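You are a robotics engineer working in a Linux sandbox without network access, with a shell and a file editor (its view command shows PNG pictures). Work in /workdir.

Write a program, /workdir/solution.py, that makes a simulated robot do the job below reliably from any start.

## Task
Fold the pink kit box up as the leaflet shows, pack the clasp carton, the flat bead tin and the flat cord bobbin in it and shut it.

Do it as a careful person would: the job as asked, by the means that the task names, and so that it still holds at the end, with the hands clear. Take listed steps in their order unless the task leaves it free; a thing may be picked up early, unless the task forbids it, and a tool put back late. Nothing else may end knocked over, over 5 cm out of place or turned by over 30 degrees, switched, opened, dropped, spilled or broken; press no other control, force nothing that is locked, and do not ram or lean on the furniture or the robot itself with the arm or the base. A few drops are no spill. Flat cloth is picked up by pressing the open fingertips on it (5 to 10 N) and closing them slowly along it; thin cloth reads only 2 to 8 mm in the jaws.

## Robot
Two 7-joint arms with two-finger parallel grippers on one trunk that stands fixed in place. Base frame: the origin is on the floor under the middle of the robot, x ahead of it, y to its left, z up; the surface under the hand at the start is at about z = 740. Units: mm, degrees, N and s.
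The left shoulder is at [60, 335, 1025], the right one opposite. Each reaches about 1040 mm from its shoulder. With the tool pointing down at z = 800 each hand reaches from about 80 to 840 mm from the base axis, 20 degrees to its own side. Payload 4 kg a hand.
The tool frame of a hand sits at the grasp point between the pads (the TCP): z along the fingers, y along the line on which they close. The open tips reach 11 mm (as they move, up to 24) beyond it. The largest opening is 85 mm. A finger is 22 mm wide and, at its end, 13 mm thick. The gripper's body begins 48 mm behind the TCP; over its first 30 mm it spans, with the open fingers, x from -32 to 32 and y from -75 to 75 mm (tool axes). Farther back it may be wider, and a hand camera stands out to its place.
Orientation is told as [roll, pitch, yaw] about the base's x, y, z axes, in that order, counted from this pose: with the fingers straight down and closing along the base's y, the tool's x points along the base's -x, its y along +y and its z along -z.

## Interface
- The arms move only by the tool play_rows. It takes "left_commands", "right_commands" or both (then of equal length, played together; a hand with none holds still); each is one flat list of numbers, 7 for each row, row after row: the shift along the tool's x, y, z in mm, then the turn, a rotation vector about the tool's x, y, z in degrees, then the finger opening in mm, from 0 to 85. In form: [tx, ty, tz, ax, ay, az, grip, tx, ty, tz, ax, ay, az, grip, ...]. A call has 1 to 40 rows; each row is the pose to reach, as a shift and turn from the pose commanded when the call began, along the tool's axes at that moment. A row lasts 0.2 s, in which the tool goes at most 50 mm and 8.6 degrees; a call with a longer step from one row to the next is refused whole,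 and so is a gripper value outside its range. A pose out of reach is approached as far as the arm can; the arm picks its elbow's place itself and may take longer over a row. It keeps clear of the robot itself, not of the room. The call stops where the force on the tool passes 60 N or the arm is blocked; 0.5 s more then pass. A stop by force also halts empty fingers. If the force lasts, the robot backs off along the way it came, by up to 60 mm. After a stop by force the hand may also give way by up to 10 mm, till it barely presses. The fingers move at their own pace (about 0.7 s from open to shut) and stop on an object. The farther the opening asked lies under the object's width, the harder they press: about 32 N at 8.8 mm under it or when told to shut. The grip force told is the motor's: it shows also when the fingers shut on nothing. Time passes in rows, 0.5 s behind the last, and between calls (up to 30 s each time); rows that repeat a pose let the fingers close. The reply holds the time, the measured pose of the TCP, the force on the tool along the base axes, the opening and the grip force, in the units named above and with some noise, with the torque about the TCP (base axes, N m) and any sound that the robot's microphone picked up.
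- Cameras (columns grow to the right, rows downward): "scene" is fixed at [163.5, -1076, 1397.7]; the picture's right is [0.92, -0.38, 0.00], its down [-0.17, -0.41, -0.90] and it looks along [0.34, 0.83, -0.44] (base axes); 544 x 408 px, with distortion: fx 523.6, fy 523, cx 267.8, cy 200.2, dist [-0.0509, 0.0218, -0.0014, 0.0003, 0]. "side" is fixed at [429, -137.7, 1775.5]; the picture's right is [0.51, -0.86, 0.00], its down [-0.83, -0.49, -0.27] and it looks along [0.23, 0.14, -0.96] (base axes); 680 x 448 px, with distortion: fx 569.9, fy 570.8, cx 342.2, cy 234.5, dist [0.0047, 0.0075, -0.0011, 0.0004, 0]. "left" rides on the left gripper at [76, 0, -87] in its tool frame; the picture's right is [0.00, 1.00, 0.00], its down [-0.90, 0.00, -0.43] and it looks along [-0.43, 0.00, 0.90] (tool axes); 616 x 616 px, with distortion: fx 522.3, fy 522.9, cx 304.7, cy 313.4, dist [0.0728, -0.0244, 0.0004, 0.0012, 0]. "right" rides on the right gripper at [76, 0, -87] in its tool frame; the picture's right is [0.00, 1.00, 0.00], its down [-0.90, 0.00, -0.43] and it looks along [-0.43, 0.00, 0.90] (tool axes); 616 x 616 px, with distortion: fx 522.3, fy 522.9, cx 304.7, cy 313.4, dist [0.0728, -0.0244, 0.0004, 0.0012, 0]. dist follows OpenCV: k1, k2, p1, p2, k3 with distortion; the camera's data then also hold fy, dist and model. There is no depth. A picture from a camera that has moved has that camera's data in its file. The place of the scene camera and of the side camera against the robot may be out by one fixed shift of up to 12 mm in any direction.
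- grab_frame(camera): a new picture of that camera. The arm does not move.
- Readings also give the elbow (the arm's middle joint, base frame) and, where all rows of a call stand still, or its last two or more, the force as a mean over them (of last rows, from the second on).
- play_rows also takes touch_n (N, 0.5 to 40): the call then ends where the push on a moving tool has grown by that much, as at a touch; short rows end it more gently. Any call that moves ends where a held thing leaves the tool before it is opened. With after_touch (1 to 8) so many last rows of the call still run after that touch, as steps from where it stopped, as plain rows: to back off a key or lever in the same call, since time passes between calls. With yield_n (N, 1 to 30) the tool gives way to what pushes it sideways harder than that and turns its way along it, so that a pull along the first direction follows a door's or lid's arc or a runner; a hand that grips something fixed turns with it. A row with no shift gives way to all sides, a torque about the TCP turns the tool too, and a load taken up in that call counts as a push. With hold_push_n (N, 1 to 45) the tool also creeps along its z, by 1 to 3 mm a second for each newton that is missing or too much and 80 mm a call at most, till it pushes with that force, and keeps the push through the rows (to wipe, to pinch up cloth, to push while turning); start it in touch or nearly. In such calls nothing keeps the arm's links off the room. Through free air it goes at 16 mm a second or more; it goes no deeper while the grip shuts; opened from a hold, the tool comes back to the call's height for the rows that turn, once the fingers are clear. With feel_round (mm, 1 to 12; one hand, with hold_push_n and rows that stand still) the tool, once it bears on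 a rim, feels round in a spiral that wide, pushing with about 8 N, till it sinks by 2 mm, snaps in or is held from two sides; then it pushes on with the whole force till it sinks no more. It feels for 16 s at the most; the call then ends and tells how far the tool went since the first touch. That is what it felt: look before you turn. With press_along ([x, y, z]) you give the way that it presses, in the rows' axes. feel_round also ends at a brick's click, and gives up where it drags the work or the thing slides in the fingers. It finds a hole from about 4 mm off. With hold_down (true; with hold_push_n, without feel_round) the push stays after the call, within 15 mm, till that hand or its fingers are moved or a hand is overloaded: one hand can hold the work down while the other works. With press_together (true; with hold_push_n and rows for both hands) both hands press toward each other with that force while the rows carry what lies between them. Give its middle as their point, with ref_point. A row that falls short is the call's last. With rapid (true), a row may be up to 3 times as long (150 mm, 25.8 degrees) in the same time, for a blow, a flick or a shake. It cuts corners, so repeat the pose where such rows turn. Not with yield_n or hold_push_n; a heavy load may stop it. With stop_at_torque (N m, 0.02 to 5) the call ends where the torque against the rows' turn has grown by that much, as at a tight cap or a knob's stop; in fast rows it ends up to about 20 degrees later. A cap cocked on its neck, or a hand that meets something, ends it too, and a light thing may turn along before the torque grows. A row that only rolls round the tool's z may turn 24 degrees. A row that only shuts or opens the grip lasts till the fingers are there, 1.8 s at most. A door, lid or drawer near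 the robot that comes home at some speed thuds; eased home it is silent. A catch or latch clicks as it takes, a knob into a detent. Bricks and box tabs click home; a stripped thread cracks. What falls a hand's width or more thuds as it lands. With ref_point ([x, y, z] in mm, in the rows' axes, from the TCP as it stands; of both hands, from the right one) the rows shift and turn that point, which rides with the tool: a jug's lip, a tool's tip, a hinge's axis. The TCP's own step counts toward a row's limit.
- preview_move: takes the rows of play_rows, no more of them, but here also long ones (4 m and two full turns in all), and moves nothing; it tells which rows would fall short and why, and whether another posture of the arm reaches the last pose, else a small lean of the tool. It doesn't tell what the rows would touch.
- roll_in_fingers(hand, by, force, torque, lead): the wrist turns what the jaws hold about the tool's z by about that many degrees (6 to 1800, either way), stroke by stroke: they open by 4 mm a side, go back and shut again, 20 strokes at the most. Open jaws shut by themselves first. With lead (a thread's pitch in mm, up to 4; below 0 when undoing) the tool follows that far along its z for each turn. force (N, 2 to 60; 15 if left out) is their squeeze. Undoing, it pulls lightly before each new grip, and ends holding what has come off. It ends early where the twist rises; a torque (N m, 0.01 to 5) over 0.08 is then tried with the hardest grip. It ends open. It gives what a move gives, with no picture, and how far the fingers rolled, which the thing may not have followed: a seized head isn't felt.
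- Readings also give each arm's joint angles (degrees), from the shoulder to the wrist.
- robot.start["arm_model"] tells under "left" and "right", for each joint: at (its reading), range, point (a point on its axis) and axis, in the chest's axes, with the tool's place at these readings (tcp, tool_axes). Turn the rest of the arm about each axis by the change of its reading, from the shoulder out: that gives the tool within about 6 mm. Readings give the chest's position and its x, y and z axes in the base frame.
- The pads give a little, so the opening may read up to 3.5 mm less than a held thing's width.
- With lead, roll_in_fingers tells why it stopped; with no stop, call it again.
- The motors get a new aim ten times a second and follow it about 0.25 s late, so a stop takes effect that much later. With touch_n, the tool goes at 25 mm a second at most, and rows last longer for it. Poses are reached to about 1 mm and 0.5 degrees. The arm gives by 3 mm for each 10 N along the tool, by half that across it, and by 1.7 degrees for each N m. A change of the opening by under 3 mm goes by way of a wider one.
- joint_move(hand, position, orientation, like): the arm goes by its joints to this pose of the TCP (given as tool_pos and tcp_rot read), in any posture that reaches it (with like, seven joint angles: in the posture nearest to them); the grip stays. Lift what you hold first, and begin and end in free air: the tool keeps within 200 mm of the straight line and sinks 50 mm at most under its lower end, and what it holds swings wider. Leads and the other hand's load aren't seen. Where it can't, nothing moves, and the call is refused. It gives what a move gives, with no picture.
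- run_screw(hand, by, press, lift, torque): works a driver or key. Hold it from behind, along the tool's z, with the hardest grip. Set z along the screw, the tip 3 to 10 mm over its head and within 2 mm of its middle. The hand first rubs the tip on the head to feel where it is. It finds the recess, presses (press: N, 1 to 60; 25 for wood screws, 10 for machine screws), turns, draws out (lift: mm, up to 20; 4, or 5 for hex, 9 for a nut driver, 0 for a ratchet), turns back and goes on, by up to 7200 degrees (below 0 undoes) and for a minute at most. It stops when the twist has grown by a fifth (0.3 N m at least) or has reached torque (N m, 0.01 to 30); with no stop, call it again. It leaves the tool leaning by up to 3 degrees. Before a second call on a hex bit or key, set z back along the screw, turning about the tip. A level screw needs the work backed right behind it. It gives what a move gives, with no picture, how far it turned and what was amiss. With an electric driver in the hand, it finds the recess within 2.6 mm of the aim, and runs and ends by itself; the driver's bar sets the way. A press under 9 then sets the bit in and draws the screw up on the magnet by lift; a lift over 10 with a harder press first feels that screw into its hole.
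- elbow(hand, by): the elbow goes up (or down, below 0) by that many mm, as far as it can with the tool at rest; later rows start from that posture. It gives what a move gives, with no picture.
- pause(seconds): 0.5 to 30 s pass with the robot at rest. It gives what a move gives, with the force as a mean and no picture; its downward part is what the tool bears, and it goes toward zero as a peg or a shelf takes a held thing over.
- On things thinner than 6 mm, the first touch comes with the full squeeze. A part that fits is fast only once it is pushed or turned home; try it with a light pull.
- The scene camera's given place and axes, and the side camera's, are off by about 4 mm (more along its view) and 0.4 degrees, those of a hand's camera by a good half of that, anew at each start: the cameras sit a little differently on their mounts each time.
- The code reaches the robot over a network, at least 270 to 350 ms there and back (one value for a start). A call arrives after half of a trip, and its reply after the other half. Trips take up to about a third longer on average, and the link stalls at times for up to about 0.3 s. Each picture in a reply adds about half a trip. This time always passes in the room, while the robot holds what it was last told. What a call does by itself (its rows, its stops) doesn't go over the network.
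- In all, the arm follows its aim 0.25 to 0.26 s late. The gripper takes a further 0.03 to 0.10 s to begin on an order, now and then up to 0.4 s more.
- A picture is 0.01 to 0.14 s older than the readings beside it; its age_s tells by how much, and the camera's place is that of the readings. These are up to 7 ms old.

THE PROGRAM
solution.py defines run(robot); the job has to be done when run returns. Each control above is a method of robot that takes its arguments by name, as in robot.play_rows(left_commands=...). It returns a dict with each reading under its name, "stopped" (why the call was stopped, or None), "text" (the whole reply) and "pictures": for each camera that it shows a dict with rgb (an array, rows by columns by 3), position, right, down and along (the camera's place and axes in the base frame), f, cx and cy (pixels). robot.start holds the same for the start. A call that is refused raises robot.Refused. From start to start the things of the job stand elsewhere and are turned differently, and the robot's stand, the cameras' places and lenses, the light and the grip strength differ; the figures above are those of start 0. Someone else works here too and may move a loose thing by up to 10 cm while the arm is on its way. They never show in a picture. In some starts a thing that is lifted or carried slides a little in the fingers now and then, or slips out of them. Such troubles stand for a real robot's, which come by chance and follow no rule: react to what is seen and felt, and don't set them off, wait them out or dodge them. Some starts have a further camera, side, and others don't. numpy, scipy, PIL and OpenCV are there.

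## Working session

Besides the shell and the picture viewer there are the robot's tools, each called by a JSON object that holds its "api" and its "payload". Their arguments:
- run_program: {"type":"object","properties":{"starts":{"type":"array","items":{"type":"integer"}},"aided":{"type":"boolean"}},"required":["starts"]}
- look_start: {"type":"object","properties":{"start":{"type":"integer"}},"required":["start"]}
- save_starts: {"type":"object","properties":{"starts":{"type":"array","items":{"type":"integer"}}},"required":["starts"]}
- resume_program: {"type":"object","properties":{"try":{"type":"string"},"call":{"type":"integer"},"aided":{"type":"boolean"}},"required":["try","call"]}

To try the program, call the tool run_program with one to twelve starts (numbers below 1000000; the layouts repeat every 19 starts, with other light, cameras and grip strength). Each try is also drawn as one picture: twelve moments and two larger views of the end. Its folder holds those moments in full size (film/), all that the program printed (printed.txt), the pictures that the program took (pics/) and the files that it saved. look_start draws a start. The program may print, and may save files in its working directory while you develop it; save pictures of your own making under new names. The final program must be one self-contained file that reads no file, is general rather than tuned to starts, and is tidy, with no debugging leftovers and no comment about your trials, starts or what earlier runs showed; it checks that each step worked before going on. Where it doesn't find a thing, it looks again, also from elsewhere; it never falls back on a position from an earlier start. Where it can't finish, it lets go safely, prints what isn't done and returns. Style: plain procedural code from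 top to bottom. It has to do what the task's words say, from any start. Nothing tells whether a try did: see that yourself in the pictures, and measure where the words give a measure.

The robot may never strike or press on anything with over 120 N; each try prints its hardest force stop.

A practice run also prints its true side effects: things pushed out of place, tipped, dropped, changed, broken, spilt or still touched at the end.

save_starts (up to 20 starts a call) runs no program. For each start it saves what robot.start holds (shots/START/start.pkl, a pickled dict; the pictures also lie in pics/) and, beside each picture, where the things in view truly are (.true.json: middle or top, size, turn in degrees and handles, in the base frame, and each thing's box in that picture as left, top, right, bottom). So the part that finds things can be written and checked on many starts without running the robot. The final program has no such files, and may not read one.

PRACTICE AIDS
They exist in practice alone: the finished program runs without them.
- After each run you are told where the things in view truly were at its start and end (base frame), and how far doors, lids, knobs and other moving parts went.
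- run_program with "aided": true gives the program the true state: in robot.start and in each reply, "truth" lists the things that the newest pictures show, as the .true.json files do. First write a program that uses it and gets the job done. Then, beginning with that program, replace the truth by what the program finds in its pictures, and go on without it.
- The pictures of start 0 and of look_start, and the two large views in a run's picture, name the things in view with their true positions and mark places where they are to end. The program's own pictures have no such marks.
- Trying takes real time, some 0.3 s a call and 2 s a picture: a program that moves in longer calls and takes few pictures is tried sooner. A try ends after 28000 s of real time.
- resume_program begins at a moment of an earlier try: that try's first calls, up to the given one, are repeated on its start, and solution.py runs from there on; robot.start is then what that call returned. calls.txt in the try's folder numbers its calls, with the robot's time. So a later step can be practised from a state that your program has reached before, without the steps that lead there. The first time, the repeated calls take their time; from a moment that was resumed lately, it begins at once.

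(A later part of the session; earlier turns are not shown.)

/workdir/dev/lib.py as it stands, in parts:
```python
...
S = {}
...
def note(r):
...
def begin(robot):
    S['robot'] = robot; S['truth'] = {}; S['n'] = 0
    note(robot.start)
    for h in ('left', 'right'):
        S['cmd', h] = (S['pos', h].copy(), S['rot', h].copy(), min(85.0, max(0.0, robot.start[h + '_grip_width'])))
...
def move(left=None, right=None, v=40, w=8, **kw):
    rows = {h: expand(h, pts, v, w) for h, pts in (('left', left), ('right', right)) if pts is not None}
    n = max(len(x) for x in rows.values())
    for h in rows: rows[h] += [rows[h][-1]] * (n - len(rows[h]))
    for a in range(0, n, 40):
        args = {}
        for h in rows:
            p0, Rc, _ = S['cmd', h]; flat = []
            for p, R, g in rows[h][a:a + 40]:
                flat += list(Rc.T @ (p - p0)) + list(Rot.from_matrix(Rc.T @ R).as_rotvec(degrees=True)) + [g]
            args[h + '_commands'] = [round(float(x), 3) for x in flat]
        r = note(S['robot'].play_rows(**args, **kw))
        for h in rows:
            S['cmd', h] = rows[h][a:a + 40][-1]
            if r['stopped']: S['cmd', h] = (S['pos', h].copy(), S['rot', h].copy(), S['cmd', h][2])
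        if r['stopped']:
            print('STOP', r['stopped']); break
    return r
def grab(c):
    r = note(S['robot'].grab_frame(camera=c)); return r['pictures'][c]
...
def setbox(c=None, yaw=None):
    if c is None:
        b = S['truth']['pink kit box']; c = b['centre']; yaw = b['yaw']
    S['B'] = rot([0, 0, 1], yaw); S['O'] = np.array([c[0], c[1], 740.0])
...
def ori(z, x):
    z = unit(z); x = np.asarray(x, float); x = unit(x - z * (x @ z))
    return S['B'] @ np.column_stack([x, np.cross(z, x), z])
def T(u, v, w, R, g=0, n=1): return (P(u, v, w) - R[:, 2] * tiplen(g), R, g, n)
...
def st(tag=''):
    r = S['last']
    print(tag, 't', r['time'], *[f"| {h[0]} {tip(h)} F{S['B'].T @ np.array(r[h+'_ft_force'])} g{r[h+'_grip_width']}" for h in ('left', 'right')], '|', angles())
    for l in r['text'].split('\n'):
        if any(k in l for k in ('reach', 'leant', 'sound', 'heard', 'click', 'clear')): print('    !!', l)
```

```bash
cd /workdir; d=$(ls -d runs/* | tail -1); cat $d/printed.txt | grep -v '^left\|^right\|^chest' | cut -c1-250
```

```text
above t 3.3 | l [-49.2   9.6  14.5] F[ 0.7  0.2 -0.1] g0.0 | r [  49.8 -147.2   15.4] F[-0.7 -0.5 -0.4] g0.2 |  box [0. 0. 1.] -86.0 tilt 0
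 t 3.3 | l [-49.2   9.6  14.5] F[ 0.7  0.2 -0.1] g0.0 | r [  49.8 -147.2   15.4] F[-0.7 -0.5 -0.4] g0.2 |  box [0. 0. 1.] -86.0 tilt 0
STOP stopped in row 1 (left hand): the force on the tool changed by as much as was asked; the commanded pose now lies on the row's line, as far along as the tool got
hold t 5.6 | l [-49.9   9.5   6.2] F[ 0.4 -0.9  2. ] g0.0 | r [  49.9 -146.9   15.8] F[ 0.1  0.4 -0.6] g0.2 |  box [0. 0. 1.] -86.0 tilt 0
time: 5.6
stopped in row 1 (left hand): the force on the tool changed by as much as was asked; the commanded pose now lies on the row's line, as far along as the tool got
STOP stopped in row 10 (right hand): the force on the tool changed by as much as was asked; the commanded pose now lies on the row's line, as far along as the tool got
table t 8.5 | l [-49.9   9.5   6.4] F[-0.4 -0.4 -0.4] g0.0 | r [  49.7 -146.9    0. ] F[ 0.2 -0.7  0.6] g0.2 |  box [0. 0. 1.] -86.0 tilt 0
 t 10.4 | l [-49.9   9.5   6.4] F[0.2 0.1 0.2] g0.0 | r [  49.7 -146.8    0. ] F[-0.  -0.6  1.1] g0.2 |  box [0. 0. 1.] -86.0 tilt 0
 t 11.4 | l [-49.9   9.5   6.4] F[-0.5  0.1  0.9] g0.0 | r [  50.3 -144.8    0.8] F[ 0.8 -0.6  0.5] g0.2 |  box [0. 0. 1.] -86.0 tilt 0
edge t 16.4 | l [-50.    9.4   6.4] F[-0.8 -0.6  0.8] g0.0 | r [  50.1 -125.1    0.7] F[-0.2  0.1 -0.7] g0.2 |  box [-0.4  8.1  1. ] -85.0 tilt 0
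 t 18.3 | l [-50.    9.5   6.4] F[ 0.2 -0.5  0.6] g0.0 | r [  50.  -125.1    0.8] F[ 0.2  0.1 -0.3] g0.2 |  box [-0.4  8.1  1. ] -85.0 tilt 0
up3 t 19.6 | l [-50.    9.5   6.4] F[-0.  -0.2  0.9] g0.0 | r [  50.2 -124.3    4.3] F[-0.3  0.   0.7] g0.2 |  box [-0.4  8.1  1. ] -85.0 tilt 0
up6 t 20.8 | l [-50.    9.5   6.4] F[0.1 0.2 0.7] g0.0 | r [  49.3 -124.3    6.3] F[ 0.3 -0.3 -0.4] g0.2 |  box [-0.4  8.1  1. ] -85.0 tilt 0
up10 t 22.3 | l [-50.    9.5   6.4] F[0.5 0.7 1.6] g0.0 | r [  50.5 -123.8   11.1] F[ 1.1 -0.1  0.7] g0.2 |  box [-0.4  8.1  1. ] -85.0 tilt 0
up15 t 23.8 | l [-50.    9.5   6.4] F[0. 0. 0.] g0.0 | r [  49.7 -123.    16.1] F[ 0.1 -0.1 -0.4] g0.2 |  box [-0.4  8.1  1. ] -85.0 tilt 0
up20 t 25.2 | l [-50.    9.5   6.4] F[0.  0.3 0.4] g0.0 | r [  49.2 -121.7   20.9] F[-0.4  0.2  0.1] g0.2 |  box [-0.4  8.1  1. ] -85.0 tilt 0
 t 25.2 | l [-50.    9.5   6.4] F[0.  0.3 0.4] g0.0 | r [  49.2 -121.7   20.9] F[-0.4  0.2  0.1] g0.2 |  box [-0.4  8.1  1. ] -85.0 tilt 0
up28 t 27.5 | l [-50.    9.5   6.4] F[-0.2 -0.2 -0.1] g0.0 | r [  50.6 -116.8   29.1] F[-0.1 -1.3 -0.2] g0.2 |  box [-0.4  8.1  1. ] -85.0 tilt 0
up36 t 29.3 | l [-50.    9.5   6.4] F[-0.5 -0.1  0.6] g0.0 | r [  49.9 -111.5   36.7] F[-0.1  0.   0. ] g0.2 |  box [-0.4  8.1  1. ] -85.0 tilt 0
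up44 t 31.1 | l [-49.9   9.5   6.4] F[0.2 0.2 0.9] g0.0 | r [  50.1 -106.8   45.3] F[-0.8 -0.4  0.3] g0.2 |  box [-0.4  8.1  1. ] -85.0 tilt 0
 t 31.1 | l [-49.9   9.5   6.4] F[0.2 0.2 0.9] g0.0 | r [  50.1 -106.8   45.3] F[-0.8 -0.4  0.3] g0.2 |  box [-0.4  8.1  1. ] -85.0 tilt 0
 t 33.3 | l [-50.    9.5   6.4] F[-1.  -0.4  0.1] g0.0 | r [ 50.5 -96.8  34.9] F[ 0.3  1.3 -0.1] g0.2 |  box [-0.4  8.1  1. ] -85.0 tilt 0
pushed t 37.5 | l [-49.9   9.5   6.4] F[ 0.7 -0.2 -0.2] g0.0 | r [ 50.6 -66.9  34.5] F[0.3 0.2 0. ] g0.2 |  box [-0.4  8.1  1. ] -85.0 tilt 0
released t 39.9 | l [-49.9   9.5   6.4] F[-0.5  0.   1. ] g0.0 | r [  50.  -140.1   35.5] F[-0.1 -0.4 -0.1] g0.2 |  box [-0.4  8.1  1. ] -85.0 tilt 0
5s later t 46.2 | l [-49.9   9.5   6.4] F[ 0.2 -0.1  0.6] g0.0 | r [  50.  -139.8   35.4] F[0.  1.5 0. ] g0.2 |  box [-0.4  8.1  1. ] -85.0 tilt 0
pushed t 55.0 | l [-49.9   9.5   6.4] F[ 0.7 -0.1  0.5] g0.0 | r [ 50.  -51.7  34.7] F[ 0.   0.1 -0.2] g0.2 |  box [-0.4  8.1  1. ] -85.0 tilt 0
released t 57.5 | l [-49.9   9.5   6.4] F[-0.6 -0.1  1. ] g0.0 | r [  49.4 -140.9   34.2] F[-0.3  0.4 -0.4] g0.2 |  box [-0.4  8.1  1. ] -85.0 tilt 0
5s later t 63.9 | l [-49.9   9.5   6.4] F[-0.5 -0.4  1. ] g0.0 | r [  49.5 -140.6   34. ] F[-0.1  0.4  0. ] g0.2 |  box [-0.4  8.1  1. ] -85.0 tilt 0
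```

```bash
cd /workdir; cat >> dev/lib.py <<'E'
_LOG = open('log.txt', 'w')
def print(*a):
    _LOG.write(' '.join(str(x) for x in a) + '\n'); _LOG.flush()
E
sed -i "s/print('STOP', r\['stopped'\]); break/print('STOP', r['stopped'][:90]); break/" dev/lib.py
cat > dev/e3.py <<'E'
def run(robot):
    begin(robot); setbox()
    RL=ori([0.45,0,-0.9],[0,-1,0]); RR=ori([0,0,-1],[0,-1,0])
    move(left=[T(-50,10,100,RL),T(-50,10,15,RL),T(-50,10,1.5,RL,n=4)],right=[T(50,-150,120,RR),T(50,-145,15,RR),T(50,-143,1,RR,n=4)]); st('above')
    grab('side')
    z=0
    for v in (-135,-134,-133,-132,-131):
        move(right=[T(50,v,1,RR),T(50,v,1,RR,n=2)],v=3); st('edge')
    v0=-131.5
    for dz in (3,6,10,15,20):
        move(right=[T(50,v0+0.5+68-np.sqrt(68**2-dz**2),z+1+dz,RR)],v=2); st(f'up{dz}')
    for dz in (28,36):
        move(right=[T(50,v0+2.5+68-np.sqrt(68**2-dz**2),z+1+dz,RR)],v=2); st(f'up{dz}')
    grab('scene'); grab('side')
    move(right=[T(50,-54-12.5-30,30,RR)],v=4); st()
    for vv in (-54-12.5,-54-12.5+15):
        move(right=[T(50,vv,30,RR)],v=4); note(robot.pause(seconds=1)); st('pushed')
        move(right=[T(50,-140,30,RR)],v=15);  st('released')
        note(robot.pause(seconds=5)); st('5s later')
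        move(right=[T(50,-140,10,RR)],v=15)
        move(right=[T(50,-100,10,RR),T(50,-90,30,RR)],v=6)
E
cat dev/lib.py dev/e3.py > solution.py
```

```text
(no output)
```

{"api": "run_program", "payload": {"starts": [13], "aided": true}}

```text
start 13: the program ran to its end; ended at 59 s after 29 calls; force stops 0; side effects: kit mailer is still touched; picture: runs/006_start13/film.png
truly, at the start (base frame, mm): pink kit box middle [500.0, 36.0, 741.0], turned -86.0 degrees; clasp carton middle [644.0, -313.0, 748.0], turned -121.0 degrees; pink kit box inside top [504.0, 36.0, 743.0], turned -86.0 degrees; flat bead tin middle [766.0, -217.0, 748.0], turned -59.0 degrees; flat cord bobbin middle [590.0, 268.0, 748.0], turned -104.0 degrees; pink kit box left outer wall middle [491.0, 164.0, 741.0], turned to -0.0 degrees (shut 90.0, open 0.0); pink kit box left wall top middle [489.0, 202.0, 741.0], turned to 0.0 degrees (shut 90.0, open 0.0); pink kit box left inner wall middle [486.0, 239.0, 741.0], turned to 0.0 degrees (shut 90.0, open 0.0); pink kit box left back ear middle [579.0, 155.0, 741.0], turned to 0.0 degrees (shut 90.0, open 0.0); pink kit box left front ear middle [405.0, 144.0, 741.0], turned to -0.0 degrees (shut 90.0, open 0.0); pink kit box left lid wing middle [667.0, 155.0, 741.0], turned to 0.0 degrees (shut 90.0, open 0.0); pink kit box back wall middle [588.0, 42.0, 741.0], turned to -0.0 degrees (shut 90.0, open 0.0); pink kit box front wall middle [412.0, 30.0, 741.0], turned to 0.0 degrees (shut 90.0, open 0.0); pink kit box lid middle [675.0, 48.0, 741.0], turned to -0.0 degrees (shut 90.0, open 0.0); pink kit box right inner wall middle [513.0, -167.0, 741.0], turned to 0.0 degrees (shut 90.0, open 0.0); pink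 kit box right wall top middle [510.0, -129.0, 741.0], turned to 0.0 degrees (shut 90.0, open 0.0)
truly, at the end (base frame, mm): pink kit box middle [501.0, 36.0, 741.0], turned -86.0 degrees; clasp carton middle [644.0, -313.0, 748.0], turned -121.0 degrees; pink kit box inside top [505.0, 36.0, 743.0], turned -86.0 degrees; flat bead tin middle [766.0, -217.0, 748.0], turned -59.0 degrees; flat cord bobbin middle [590.0, 268.0, 748.0], turned -104.0 degrees; pink kit box front wall middle [413.0, 29.0, 742.0], turned to 0.8 degrees (shut 90.0, open 0.0); pink kit box left outer wall middle [492.0, 163.0, 741.0], turned to 0.0 degrees (shut 90.0, open 0.0); pink kit box right front ear middle [423.0, -84.0, 742.0], turned to 0.0 degrees (shut 90.0, open 0.0); pink kit box left back ear middle [579.0, 156.0, 742.0], turned to 0.0 degrees (shut 90.0, open 0.0); pink kit box back wall middle [590.0, 42.0, 741.0], turned to 0.0 degrees (shut 90.0, open 0.0); pink kit box left wall top middle [489.0, 201.0, 742.0], turned to -0.0 degrees (shut 90.0, open 0.0); pink kit box left front ear middle [406.0, 143.0, 742.0], turned to 0.0 degrees (shut 90.0, open 0.0); pink kit box right outer wall middle [511.0, -92.0, 741.0], turned to -0.0 degrees (shut 90.0, open 0.0); pink kit box left inner wall middle [486.0, 238.0, 742.0], turned to -0.0 degrees (shut 90.0, open 0.0); pink kit box right wall top middle [514.0, -130.0, 742.0], turned to -0.0 degrees (shut 90.0, open 0.0); pink kit box left lid wing middle [668.0, 156.0, 741.0], turned to 0.0 degrees (shut 90.0, open 0.0)
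truly, parts that move: pink kit box left outer wall turns from 90 (shut) to 0 (open) degrees: -0 at the start, -0 to -0 on the way, 0 at the end; pink kit box left wall top turns from 90 (shut) to 0 (open) degrees: 0 at the start, 0 to 0 on the way, -0 at the end; pink kit box left inner wall turns from 90 (shut) to 0 (open) degrees: 0 at the start, 0 to 0 on the way, -0 at the end; pink kit box left back ear turns from 90 (shut) to 0 (open) degrees: 0 at the start, 0 to 0 on the way, 0 at the end; pink kit box left front ear turns from 90 (shut) to 0 (open) degrees: -0 at the start, -0 to -0 on the way, 0 at the end; pink kit box left lid wing turns from 90 (shut) to 0 (open) degrees: 0 at the start, 0 to 0 on the way, 0 at the end; pink kit box back wall turns from 90 (shut) to 0 (open) degrees: -0 at the start, -0 to -0 on the way, 0 at the end; pink kit box front wall turns from 90 (shut) to 0 (open) degrees: 0 at the start, 0 to 1.6 on the way, 0.8 at the end
```

```bash
cd /workdir; d=$(ls -d runs/* | tail -1); cat $d/log.txt | cut -c1-250
```

```text
above t 4.0 | l [-49.7   9.3   5.2] F[-0.6 -1.5  8.7] g0.0 | r [  49.6 -143.4    0.8] F[-0.7 -0.4 -0.4] g0.2 |  box [0. 0. 1.] -86.0 tilt 0
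edge t 6.4 | l [-49.7   9.4   5.2] F[-1.7 -1.5  9.1] g0.0 | r [  49.6 -135.9    0.5] F[ 0.1  0.4 -0.6] g0.2 |  box [0. 0. 1.] -86.0 tilt 0
edge t 7.8 | l [-49.6   9.4   5.2] F[-1.2 -1.1  8.9] g0.0 | r [  49.4 -134.6    2. ] F[-0.1  0.6 -0.1] g0.2 |  box [0. 0. 1.] -86.0 tilt 0
edge t 9.3 | l [-49.5   9.8   5.2] F[-0.4 -0.1  8. ] g0.0 | r [  50.4 -133.3    1.4] F[ 0.5 -1.3  0.3] g0.2 |  box [0. 0. 1.] -86.0 tilt 0
edge t 10.7 | l [-49.4  10.    5.4] F[-1.  -0.1  8.9] g0.0 | r [  50.3 -133.1    1.4] F[ 1.7 -2.3  0. ] g0.2 |  box [0.1 1.  1. ] -86.0 tilt 0
edge t 12.2 | l [-49.5  10.    5.4] F[-1.1 -0.9  9.3] g0.0 | r [  50.3 -132.9    1.4] F[ 1.4 -3.1  0.6] g0.2 |  box [0.1 1.  1. ] -86.0 tilt 0
up3 t 13.4 | l [-49.5  10.2   5.4] F[-0.9 -0.6  8.5] g0.0 | r [  49.9 -132.7    3.6] F[ 1.3 -2.4 -0.6] g0.2 | fw=2 box [0.1 1.  1. ] -86.0 tilt 0
up6 t 14.9 | l [-49.4  10.4   5.4] F[-1.6 -1.1  8.4] g0.0 | r [  49.1 -131.     7.3] F[0.7 0.6 1.1] g0.2 | fw=1 box [0.1 1.  1. ] -86.0 tilt 0
up10 t 16.4 | l [-49.4  10.4   5.4] F[ 0.4 -0.3  8.9] g0.0 | r [  49.8 -130.5   11.2] F[ 0.1  0.1 -0.5] g0.2 | fw=1 box [0.1 1.  1. ] -86.0 tilt 0
up15 t 17.8 | l [-49.4  10.4   5.4] F[-0.6 -0.4  7.8] g0.0 | r [  49.7 -129.6   16.6] F[0.1 0.4 0. ] g0.2 | fw=1 box [0.1 1.  1. ] -86.0 tilt 0
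up20 t 19.2 | l [-49.4  10.4   5.4] F[-1.1 -0.1  8.4] g0.0 | r [  50.  -128.2   21.6] F[-0.2 -0.1 -0.6] g0.2 | fw=1 box [0.1 1.  1. ] -86.0 tilt 0
up28 t 21.1 | l [-49.4  10.4   5.4] F[-0.8 -1.5  8.1] g0.0 | r [  49.4 -123.2   29.3] F[-0.4  0.   0.1] g0.2 | fw=1 box [0.1 1.  1. ] -86.0 tilt 0
up36 t 23.0 | l [-49.4  10.4   5.4] F[-0.9 -0.4  8.6] g0.0 | r [  49.6 -118.3   37.7] F[-0.1  0.7  0.5] g0.2 | fw=1 box [0.1 1.  1. ] -86.0 tilt 0
 t 26.0 | l [-49.4  10.4   5.4] F[-1.6 -0.7  8.6] g0.0 | r [ 50.  -96.9  30.3] F[-1.  -0.2 -0.3] g0.2 | fw=1 box [0.1 1.  1. ] -86.0 tilt 0
pushed t 30.2 | l [-49.4  10.4   5.4] F[-0.2  0.3  8.2] g0.0 | r [ 50.5 -66.8  29.9] F[-0.4 -1.   0.5] g0.2 | fw=1 box [0.1 1.  1. ] -86.0 tilt 0
released t 32.1 | l [-49.4  10.4   5.4] F[-0.7 -0.1  7.9] g0.0 | r [  50.  -140.5   30.4] F[-0.5 -0.1  0.6] g0.2 | fw=1 box [0.1 1.  1. ] -86.0 tilt 0
5s later t 37.9 | l [-49.4  10.4   5.4] F[-0.8  0.1  9. ] g0.0 | r [  49.9 -140.3   30.2] F[-0.4  0.6 -0.5] g0.2 | fw=1 box [0.1 1.  1. ] -86.0 tilt 0
pushed t 46.8 | l [-49.2  10.4   5.4] F[-0.7  0.3  9.1] g0.0 | r [ 49.5 -51.8  30.1] F[ 0.6 -0.1  0.4] g0.2 | fw=1 box [0.1 1.  1. ] -86.0 tilt 0
released t 48.9 | l [-49.2  10.4   5.4] F[-1.1 -0.2  8.2] g0.0 | r [  49.9 -140.7   30.4] F[-0.3  0.1  0.4] g0.2 | fw=1 box [0.1 1.  1. ] -86.0 tilt 0
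5s later t 54.8 | l [-49.2  10.4   5.4] F[-0.8 -0.4  8.7] g0.0 | r [  49.8 -140.4   30.2] F[-0.5  0.  -0.1] g0.2 | fw=1 box [0.1 1.  1. ] -86.0 tilt 0
```

```bash
cd /workdir; cat > dev/e3.py <<'E'
def run(robot):
    begin(robot); setbox()
    RL=ori([0.45,0,-0.9],[0,-1,0]); RR=ori([0,0,-1],[0,-1,0])
    move(left=[T(-50,10,100,RL),T(-50,10,15,RL),T(-50,10,-4,RL,n=4)],right=[T(50,-150,120,RR)]); st('above')
    def trial(name,face,tilt,push,g=0):
        t=np.radians(tilt); z=[0,np.sin(t),-np.cos(t)]
        R=ori(z,[0,-1,0] if face=='side' else [-1,0,0])
        if face=='side': front,back=11,-11
        elif face=='back': front,back=g/2+7.5,(-7.5 if g==0 else g/2)
        else: front,back=-g/2,-g/2-7.5
        e=np.array([0,np.cos(t),np.sin(t)])
        def Q(v,w,n=1): # leading corner at v, lowest corner at w
            low=min(front*e[2],back*e[2])
            return T(45,v-front*e[1],w-low,R,g,n)
        move(right=[Q(-128,40),Q(-128,6),Q(-126,-0.8,2),Q(-122+push,-0.8,4),Q(-122+push,-0.8,2)]); st(name)
        for dz in (6,16):
            move(right=[Q(-122+push+68-np.sqrt(68**2-dz**2),dz,4)]); st('   up')
        move(right=[Q(-135,20),Q(-135,50)]); st('   off')
        fw=S['truth']['pink kit box front wall']['now']
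        if fw>1:
            move(right=[T(45,-110,50,RR),T(45,-110,2,RR,n=4),T(45,-110,50,RR)])
        setbox()
    grab('side')
    trial('side0','side',0,3)
    trial('side5','side',5,3)
    trial('back0','back',0,3)
    trial('back8','back',8,3)
    trial('in5','in',8,3,g=60)
    trial('in15','in',16,3,g=60)
    trial('in15light','in',16,1,g=60)
E
cat dev/lib.py dev/e3.py > solution.py
```

```text
(no output)
```

{"api": "run_program", "payload": {"starts": [13], "aided": true}}

```text
start 13: the program ran to its end; ended at 59 s after 30 calls; force stops 0; side effects: kit mailer is still touched; picture: runs/007_start13/film.png
truly, at the start (base frame, mm): pink kit box middle [500.0, 36.0, 741.0], turned -86.0 degrees; clasp carton middle [644.0, -313.0, 748.0], turned -121.0 degrees; pink kit box inside top [504.0, 36.0, 743.0], turned -86.0 degrees; flat bead tin middle [766.0, -217.0, 748.0], turned -59.0 degrees; flat cord bobbin middle [590.0, 268.0, 748.0], turned -104.0 degrees; pink kit box left outer wall middle [491.0, 164.0, 741.0], turned to -0.0 degrees (shut 90.0, open 0.0); pink kit box left wall top middle [489.0, 202.0, 741.0], turned to 0.0 degrees (shut 90.0, open 0.0); pink kit box left inner wall middle [486.0, 239.0, 741.0], turned to 0.0 degrees (shut 90.0, open 0.0); pink kit box left back ear middle [579.0, 155.0, 741.0], turned to 0.0 degrees (shut 90.0, open 0.0); pink kit box left front ear middle [405.0, 144.0, 741.0], turned to -0.0 degrees (shut 90.0, open 0.0); pink kit box left lid wing middle [667.0, 155.0, 741.0], turned to 0.0 degrees (shut 90.0, open 0.0); pink kit box back wall middle [588.0, 42.0, 741.0], turned to -0.0 degrees (shut 90.0, open 0.0); pink kit box front wall middle [412.0, 30.0, 741.0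], turned to 0.0 degrees (shut 90.0, open 0.0); pink kit box lid middle [675.0, 48.0, 741.0], turned to -0.0 degrees (shut 90.0, open 0.0); pink kit box right inner wall middle [513.0, -167.0, 741.0], turned to 0.0 degrees (shut 90.0, open 0.0); pink kit box right wall top middle [510.0, -129.0, 741.0], turned to 0.0 degrees (shut 90.0, open 0.0)
truly, at the end (base frame, mm): pink kit box middle [504.0, 35.0, 741.0], turned -85.0 degrees; clasp carton middle [644.0, -313.0, 748.0], turned -121.0 degrees; pink kit box inside top [508.0, 35.0, 743.0], turned -85.0 degrees; flat bead tin middle [766.0, -217.0, 748.0], turned -59.0 degrees; flat cord bobbin middle [590.0, 268.0, 748.0], turned -104.0 degrees; pink kit box left outer wall middle [492.0, 163.0, 741.0], turned to 0.0 degrees (shut 90.0, open 0.0); pink kit box front wall middle [416.0, 27.0, 741.0], turned to 0.0 degrees (shut 90.0, open 0.0); pink kit box left back ear middle [580.0, 156.0, 742.0], turned to 0.0 degrees (shut 90.0, open 0.0); pink kit box back wall middle [592.0, 43.0, 741.0], turned to 0.0 degrees (shut 90.0, open 0.0); pink kit box right front ear middle [427.0, -86.0, 742.0], turned to -0.0 degrees (shut 90.0, open 0.0); pink kit box left wall top middle [488.0, 200.0, 742.0], turned to -0.0 degrees (shut 90.0, open 0.0); pink kit box left front ear middle [406.0, 141.0, 742.0], turned to 0.0 degrees (shut 90.0, open 0.0); pink kit box left inner wall middle [485.0, 237.0, 742.0], turned to -0.0 degrees (shut 90.0, open 0.0); pink kit box right outer wall middle [515.0, -92.0, 742.0], turned to 0.0 degrees (shut 90.0, open 0.0); pink kit box left lid wing middle [668.0, 158.0, 741.0], turned to 0.0 degrees (shut 90.0, open 0.0); pink kit box lid middle [678.0, 51.0, 742.0], turned to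 -0.0 degrees (shut 90.0, open 0.0)
truly, parts that move: pink kit box left outer wall turns from 90 (shut) to 0 (open) degrees: -0 at the start, -0 to -0 on the way, 0 at the end; pink kit box left wall top turns from 90 (shut) to 0 (open) degrees: 0 at the start, 0 to 0 on the way, -0 at the end; pink kit box left inner wall turns from 90 (shut) to 0 (open) degrees: 0 at the start, 0 to 0 on the way, -0 at the end; pink kit box left back ear turns from 90 (shut) to 0 (open) degrees: 0 at the start, 0 to 0 on the way, 0 at the end; pink kit box left front ear turns from 90 (shut) to 0 (open) degrees: -0 at the start, -0 to -0 on the way, 0 at the end; pink kit box left lid wing turns from 90 (shut) to 0 (open) degrees: 0 at the start, 0 to 0 on the way, 0 at the end; pink kit box back wall turns from 90 (shut) to 0 (open) degrees: -0 at the start, -0 to -0 on the way, 0 at the end; pink kit box front wall turns from 90 (shut) to 0 (open) degrees: 0 at the start, 0 to 4.2 on the way, 0 at the end
```

```bash
cd /workdir; d=$(ls -d runs/* | tail -1); cat $d/log.txt | cut -c1-250
```

```text
above t 3.0 | l [-50.    9.9   4.3] F[-2.1 -3.6 17.9] g0.0 | r [  49.  -150.7  120. ] F[-0.7 -0.4 -0.4] g0.2 |  box [0. 0. 1.] -86.0 tilt 0
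side0 t 6.8 | l [-49.8  10.4   4.3] F[-2.9 -2.8 18.1] g0.0 | r [  44.7 -133.6   -0.3] F[ 1.  -3.1  1.3] g0.2 |  box [0. 0. 1.] -86.0 tilt 0
   up t 8.4 | l [-49.6  11.1   4.5] F[-1.9 -2.5 16.5] g0.0 | r [  45.1 -132.5    4.4] F[ 1.2 -2.7 -1.5] g0.2 | fw=4 box [0.1 1.  1. ] -86.0 tilt 0
   up t 10.0 | l [-49.4  11.4   4.5] F[-1.6 -2.1 17.4] g0.0 | r [  45.1 -128.1   15.8] F[-0.6 -0.8 -0.3] g0.2 |  box [1.1 1.9 1. ] -85.0 tilt 0
   off t 11.4 | l [-49.4  11.5   4.5] F[-1.9 -1.2 17.8] g0.0 | r [  43.2 -146.2   51.2] F[ 0.7  0.2 -0.3] g0.2 |  box [1.1 1.9 1. ] -85.0 tilt 0
side5 t 14.3 | l [-50.4  10.6   4.5] F[-1.8 -1.7 17.4] g0.0 | r [  45.  -134.     0.7] F[ 1.5 -5.5  2.3] g0.2 |  box [0. 0. 1.] -85.0 tilt 0
   up t 15.9 | l [-50.1  11.1   4.5] F[-2.5 -0.7 17.7] g0.0 | r [  45.8 -132.5    5.9] F[ 1.6 -4.2 -0.2] g0.2 | fw=4 box [0.1 1.  1. ] -85.0 tilt 0
   up t 17.5 | l [-50.1  11.1   4.5] F[-2.5 -1.  17.7] g0.0 | r [  44.7 -128.3   17.4] F[ 0.5 -0.1  0.2] g0.2 |  box [0.1 1.  1. ] -85.0 tilt 0
   off t 18.9 | l [-50.   11.1   4.5] F[-1.9 -0.8 17.6] g0.0 | r [  44.5 -146.9   51.5] F[ 0.1 -0.1  0. ] g0.2 |  box [0.1 1.  1. ] -85.0 tilt 0
back0 t 24.0 | l [-50.1  10.1   4.5] F[-1.7 -0.9 18.1] g0.0 | r [  44.  -128.6    2.3] F[-0.1 -2.4  5.6] g0.2 |  box [0. 0. 1.] -85.0 tilt 0
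   up t 25.6 | l [-50.1  10.2   4.5] F[-2.3 -0.1 18.5] g0.0 | r [  45.4 -127.     6.4] F[-0.3 -0.9 -0.2] g0.2 |  box [0. 0. 1.] -85.0 tilt 0
   up t 27.3 | l [-50.   10.2   4.5] F[-1.8 -1.7 18.9] g0.0 | r [  44.5 -124.3   16.4] F[-1.2 -0.2  0.5] g0.2 |  box [0. 0. 1.] -85.0 tilt 0
   off t 28.5 | l [-50.   10.2   4.4] F[-1.5 -0.6 18.5] g0.0 | r [  43.8 -142.9   51.3] F[ 0.1 -0.3  0.3] g0.2 |  box [0. 0. 1.] -85.0 tilt 0
back8 t 31.4 | l [-50.   10.2   4.5] F[-1.6 -1.  17.6] g0.0 | r [  45.1 -127.1    1.7] F[-0.1 -1.7  2.8] g0.2 |  box [0. 0. 1.] -85.0 tilt 0
   up t 33.0 | l [-50.   10.2   4.5] F[-2.5 -0.1 18.9] g0.0 | r [  44.6 -126.4    7.3] F[-0.7  0.3 -0.4] g0.2 |  box [0. 0. 1.] -85.0 tilt 0
   up t 34.7 | l [-50.   10.2   4.5] F[-1.5 -0.3 18.1] g0.0 | r [  44.5 -124.5   17.8] F[-0.9  0.7  1.5] g0.2 |  box [0. 0. 1.] -85.0 tilt 0
   off t 36.0 | l [-50.   10.2   4.5] F[-2.1 -0.8 17.6] g0.0 | r [  44.8 -143.8   52.4] F[ 0.8 -0.1  0.2] g0.2 |  box [0. 0. 1.] -85.0 tilt 0
in5 t 39.1 | l [-49.9  10.2   4.5] F[-2.3 -0.3 17.3] g0.0 | r [ 44.2 -92.3   6.5] F[-0.2 -4.   3.2] g61.1 |  box [0. 0. 1.] -85.0 tilt 0
   up t 40.7 | l [-49.9  10.3   4.5] F[-2.2 -1.2 18.3] g0.0 | r [ 44.6 -91.9  10.6] F[-0.9 -2.9 -1. ] g60.1 | fw=4 box [0. 0. 1.] -85.0 tilt 0
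   up t 42.4 | l [-49.8  10.4   4.5] F[-2.4 -0.3 18.1] g0.0 | r [ 45.3 -88.   21.3] F[-0.4  0.3  0.1] g60.1 |  box [0.1 1.  1. ] -85.0 tilt 0
   off t 43.8 | l [-49.8  10.4   4.5] F[-0.8 -0.4 18. ] g0.0 | r [  45.1 -106.7   55.7] F[-0.2 -0.1  0.4] g60.1 |  box [0.1 1.  1. ] -85.0 tilt 0
in15 t 46.6 | l [-49.9   9.4   4.5] F[-1.8 -0.1 18.5] g0.0 | r [ 44.6 -93.4  11.6] F[ 0.4 -3.1  5.2] g60.8 |  box [0. 0. 1.] -85.0 tilt 0
   up t 48.2 | l [-49.9   9.4   4.5] F[-2.  -0.  18.6] g0.0 | r [ 44.3 -90.   17. ] F[ 0.7  0.5 -0.9] g60.1 |  box [0. 0. 1.] -85.0 tilt 0
   up t 49.9 | l [-49.9   9.4   4.5] F[-1.8 -0.9 17.8] g0.0 | r [ 44.6 -89.   27. ] F[-1.3 -0.6  0. ] g60.1 |  box [0. 0. 1.] -85.0 tilt 0
   off t 51.1 | l [-49.8   9.4   4.5] F[-1.3  0.3 18.9] g0.0 | r [  45.1 -107.4   61.1] F[-0.3 -0.4  0.4] g60.1 |  box [0. 0. 1.] -85.0 tilt 0
in15light t 54.0 | l [-49.8   9.4   4.5] F[-1.9 -0.2 17.2] g0.0 | r [ 44.4 -93.4  11.5] F[-0.4 -2.5  4.9] g60.8 |  box [0. 0. 1.] -85.0 tilt 0
   up t 55.6 | l [-49.8   9.4   4.5] F[-1.9 -0.5 18.1] g0.0 | r [ 45.  -92.7  16.9] F[-0.5 -0.3 -0.7] g60.4 |  box [0. 0. 1.] -85.0 tilt 0
   up t 57.2 | l [-49.8   9.4   4.5] F[-1.1 -0.6 17.7] g0.0 | r [ 44.9 -90.4  26.8] F[ 0.1 -0.2 -0.6] g60.4 |  box [0. 0. 1.] -85.0 tilt 0
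   off t 58.6 | l [-49.7   9.4   4.5] F[-0.4 -0.2 18.2] g0.0 | r [  45.1 -107.2   61. ] F[-0.1  0.3  0. ] g60.4 |  box [0. 0. 1.] -85.0 tilt 0
```

```bash
cd /workdir; cat > dev/e3.py <<'E'
def run(robot):
    begin(robot); setbox()
    RL=ori([0.3,0,-0.9],[0,-1,0]); RR=ori([0,0,-1],[0,-1,0])
    U=28
    move(left=[T(U,42,100,RL),T(U,42,15,RL),T(U,42,-8,RL,n=4)],right=[T(50,-170,120,RR)]); st('above')
    def trial(name,face,tilt,push,g=0):
        t=np.radians(tilt); z=[0,np.sin(t),-np.cos(t)]
        R=ori(z,[0,-1,0] if face=='side' else [-1,0,0])
        if face=='side': front,back=11,-11
        elif face=='back': front,back=g/2+7.5,(-7.5 if g==0 else g/2)
        else: front,back=-g/2,-g/2-7.5
        e=np.array([0,np.cos(t),np.sin(t)])
        def Q(v,w,n=1): # leading corner at v, lowest corner at w
            low=min(front*e[2],back*e[2])
            return T(U,v-front*e[1],w-low,R,g,n)
        move(right=[Q(-128,40),Q(-128,6),Q(-126,-0.8,2),Q(-122+push,-0.8,4),Q(-122+push,-0.8,2)]); st(name)
        for a in (5,10,20,30,45):
            a=np.radians(a)
            move(right=[Q(-54-(68-push)*np.cos(a),(68-push)*np.sin(a),3),(None,None,None,3)]); st('   up')
            if S['truth']['pink kit box front wall']['now']<2: break
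        move(right=[Q(-140,40),Q(-140,70)]); st('   off')
        fw=S['truth']['pink kit box front wall']['now']
        return fw>3
    grab('side')
    ok=trial('side0','side',0,10) or trial('side4','side',4,10) or trial('in5','in',8,10,g=60)
    if ok:
        note(robot.pause(seconds=5)); st('5s later')
        grab('scene')
        for vv,w in ((-66.5,25),(-56,25)):
            move(right=[T(U,-150,70,RR),T(U,-150,3,RR),T(U,-100,3,RR)])
            for f in (0.3,0.6,1):
                move(right=[T(U,-100+(vv+100)*f,3+(w-3)*f,RR),(None,None,None,5)],v=6); st('pushed')
            move(right=[T(U,-140,w,RR)],v=15);  st('released')
            note(robot.pause(seconds=5)); st('5s later')
E
cat dev/lib.py dev/e3.py > solution.py
```

```text
(no output)
```

{"api": "run_program", "payload": {"starts": [13], "aided": true}}

```text
start 13: the program ran to its end; ended at 60 s after 23 calls; force stops 0; side effects: kit mailer is still touched; picture: runs/008_start13/film.png
truly, at the start (base frame, mm): pink kit box middle [500.0, 36.0, 741.0], turned -86.0 degrees; clasp carton middle [644.0, -313.0, 748.0], turned -121.0 degrees; pink kit box inside top [504.0, 36.0, 743.0], turned -86.0 degrees; flat bead tin middle [766.0, -217.0, 748.0], turned -59.0 degrees; flat cord bobbin middle [590.0, 268.0, 748.0], turned -104.0 degrees; pink kit box left outer wall middle [491.0, 164.0, 741.0], turned to -0.0 degrees (shut 90.0, open 0.0); pink kit box left wall top middle [489.0, 202.0, 741.0], turned to 0.0 degrees (shut 90.0, open 0.0); pink kit box left inner wall middle [486.0, 239.0, 741.0], turned to 0.0 degrees (shut 90.0, open 0.0); pink kit box left back ear middle [579.0, 155.0, 741.0], turned to 0.0 degrees (shut 90.0, open 0.0); pink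 kit box left front ear middle [405.0, 144.0, 741.0], turned to -0.0 degrees (shut 90.0, open 0.0); pink kit box left lid wing middle [667.0, 155.0, 741.0], turned to 0.0 degrees (shut 90.0, open 0.0); pink kit box back wall middle [588.0, 42.0, 741.0], turned to -0.0 degrees (shut 90.0, open 0.0); pink kit box front wall middle [412.0, 30.0, 741.0], turned to 0.0 degrees (shut 90.0, open 0.0); pink kit box lid middle [675.0, 48.0, 741.0], turned to -0.0 degrees (shut 90.0, open 0.0); pink kit box right inner wall middle [513.0, -167.0, 741.0], turned to 0.0 degrees (shut 90.0, open 0.0); pink kit box right wall top middle [510.0, -129.0, 741.0], turned to 0.0 degrees (shut 90.0, open 0.0)
truly, at the end (base frame, mm): pink kit box middle [556.0, 39.0, 741.0], turned -86.0 degrees; clasp carton middle [644.0, -313.0, 748.0], turned -121.0 degrees; pink kit box inside top [560.0, 39.0, 743.0], turned -86.0 degrees; flat bead tin middle [766.0, -217.0, 748.0], turned -59.0 degrees; flat cord bobbin middle [615.0, 271.0, 748.0], turned -98.0 degrees; pink kit box front wall middle [469.0, 33.0, 751.0], turned to 16.1 degrees (shut 90.0, open 0.0); pink kit box back wall middle [644.0, 46.0, 741.0], turned to 0.0 degrees (shut 90.0, open 0.0); pink kit box right outer wall middle [565.0, -88.0, 742.0], turned to 0.1 degrees (shut 90.0, open 0.0); pink kit box right front ear middle [479.0, -81.0, 751.0], turned to 0.0 degrees (shut 90.0, open 0.0); pink kit box right back ear middle [651.0, -68.0, 742.0], turned to 0.3 degrees (shut 90.0, open 0.0); pink kit box right wall top middle [568.0, -126.0, 742.0], turned to -0.1 degrees (shut 90.0, open 0.0); pink kit box left outer wall middle [547.0, 167.0, 741.0], turned to 0.0 degrees (shut 90.0, open 0.0); pink kit box left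 front ear middle [462.0, 146.0, 751.0], turned to 0.0 degrees (shut 90.0, open 0.0); pink kit box left back ear middle [634.0, 159.0, 742.0], turned to 0.1 degrees (shut 90.0, open 0.0); pink kit box lid middle [731.0, 52.0, 742.0], turned to 0.0 degrees (shut 90.0, open 0.0); pink kit box right inner wall middle [571.0, -163.0, 742.0], turned to -0.0 degrees (shut 90.0, open 0.0)
truly, parts that move: pink kit box left outer wall turns from 90 (shut) to 0 (open) degrees: -0 at the start, -0 to 0.4 on the way, 0 at the end; pink kit box left wall top turns from 90 (shut) to 0 (open) degrees: 0 at the start, 0 to 0 on the way, 0 at the end; pink kit box left inner wall turns from 90 (shut) to 0 (open) degrees: 0 at the start, 0 to 0 on the way, 0 at the end; pink kit box left back ear turns from 90 (shut) to 0 (open) degrees: 0 at the start, 0 to 0.1 on the way, 0.1 at the end; pink kit box left front ear turns from 90 (shut) to 0 (open) degrees: -0 at the start, -0 to -0 on the way, 0 at the end; pink kit box left lid wing turns from 90 (shut) to 0 (open) degrees: 0 at the start, 0 to 0 on the way, -0 at the end; pink kit box back wall turns from 90 (shut) to 0 (open) degrees: -0 at the start, -0 to 2.4 on the way, 0 at the end; pink kit box front wall turns from 90 (shut) to 0 (open) degrees: 0 at the start, 0 to 36.3 on the way, 16.1 at the end
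```

```bash
cd /workdir; d=$(ls -d runs/* | tail -1); cat $d/log.txt | cut -c1-250
```

```text
above t 3.4 | l [28.1 42.   3. ] F[-4.2 -5.4 20.1] g0.0 | r [  48.6 -170.7  120.2] F[-0.7 -0.4 -0.4] g0.2 |  box [0. 0. 1.] -86.0 tilt 0
side0 t 7.2 | l [29.3 45.9  3.4] F[-1.1  0.7 18.1] g0.0 | r [  27.4 -129.    -0.1] F[  1.1 -10.4   4.5] g0.2 |  box [1.3 4.9 1. ] -86.0 tilt 0
   up t 9.2 | l [29.3 46.3  3.4] F[-1.3  0.4 17.3] g0.0 | r [  27.5 -128.7    3.5] F[ 0.5 -7.1 -1.2] g0.2 | fw=3 box [1.3 4.9 1. ] -86.0 tilt 0
   up t 11.3 | l [29.5 46.9  3.3] F[-0.9  1.1 17.5] g0.0 | r [  27.6 -127.8    8. ] F[-0.2 -8.5 -0.8] g0.2 | fw=7 box [1.4 5.9 2. ] -86.0 tilt 0
   up t 13.3 | l [29.8 47.5  3.8] F[-0.6  2.3 17.8] g0.0 | r [  27.6 -125.7   18.3] F[ 1.  -8.6 -1.4] g0.2 | bw=1 fw=12 box [1.5 6.9 3. ] -86.0 tilt 1
   up t 15.3 | l [29.5 49.   4.1] F[-0.5  3.9 17.9] g0.0 | r [  27.2 -122.4   27.6] F[ 1.  -9.8 -1.2] g0.2 | bw=2 fw=17 box [1.6 7.9 4. ] -86.0 tilt 2
   up t 17.4 | l [29.7 49.1  3.5] F[ 0.1  5.3 16.3] g0.0 | r [  27.4 -113.    40.8] F[ 1.6 -9.9  2.1] g0.2 | fw=36 box [1.6 7.9 1. ] -87.0 tilt 0
   off t 18.8 | l [29.7 49.1  3.4] F[-0.2  4.3 17. ] g0.0 | r [  27.4 -151.4   70.4] F[ 0.5 -0.1  0. ] g0.2 | fw=13 box [1.6 7.9 1. ] -87.0 tilt 0
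5s later t 24.6 | l [29.7 48.9  3.4] F[-0.   3.9 17.5] g0.0 | r [  27.5 -152.    70.5] F[-0.8  0.2  0.2] g0.2 | fw=13 box [1.6 7.9 1. ] -87.0 tilt 0
pushed t 29.4 | l [28.8 49.9  3.5] F[-2.5  5.3 17. ] g0.0 | r [ 26.4 -97.9   8.3] F[  1.9 -12.6   3.4] g0.2 | fw=18 box [ 0.2 32.1  1. ] -86.0 tilt 0
pushed t 31.9 | l [28.6 50.4  3.5] F[-0.8  5.9 16.8] g0.0 | r [ 26.5 -88.1  16.4] F[  1.4 -14.3   3.4] g0.2 | fw=26 box [ 0.7 39.   1. ] -86.0 tilt 0
pushed t 34.3 | l [28.  51.5  3.5] F[-1.4  9.4 16.5] g0.0 | r [ 26.2 -75.8  25.7] F[  1.3 -15.6   4.4] g0.2 | fw=35 box [ 0.2 46.1  1. ] -86.0 tilt 0
released t 36.3 | l [28.  50.9  3.6] F[-2.3  6.3 17.1] g0.0 | r [  27.4 -140.2   25.5] F[ 0.3 -0.1  0.7] g0.2 | fw=16 box [ 0.1 45.1  1. ] -86.0 tilt 0
5s later t 42.1 | l [28.1 50.7  3.6] F[-0.9  6.2 16.6] g0.0 | r [  27.6 -140.2   25.3] F[-0.3  1.4  0.3] g0.2 | fw=16 box [ 0.1 45.1  1. ] -86.0 tilt 0
pushed t 46.6 | l [28.1 50.2  3.7] F[-1.3  5.8 16.9] g0.0 | r [ 28.2 -87.    9.8] F[-0.5  0.  -0.8] g0.2 | fw=16 box [ 0.1 45.1  1. ] -86.0 tilt 0
pushed t 49.0 | l [28.1 50.1  3.7] F[-2.4  5.9 17.2] g0.0 | r [ 27.  -81.5  16.5] F[  1.3 -13.2   2.6] g0.2 | fw=22 box [ 0.4 48.1  1. ] -86.0 tilt 0
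pushed t 51.7 | l [26.5 53.6  3.9] F[-3.9 13.7 15.9] g0.0 | r [ 27.2 -67.1  23.7] F[  4.  -19.3   0.7] g0.2 | fw=29 box [ 0.1 58.1  1. ] -86.0 tilt 0
released t 53.7 | l [27.5 50.5  3.6] F[-2.3  6.  16.6] g0.0 | r [  28.  -141.    25.9] F[ 0.3 -0.1 -0.2] g0.2 | fw=16 box [ 0.9 56.1  1. ] -86.0 tilt 0
5s later t 59.6 | l [27.6 50.3  3.6] F[-2.5  6.6 17.1] g0.0 | r [  28.2 -140.8   25.8] F[-0.2 -0.3  0.5] g0.2 | fw=16 box [ 0.9 56.1  1. ] -86.0 tilt 0
```

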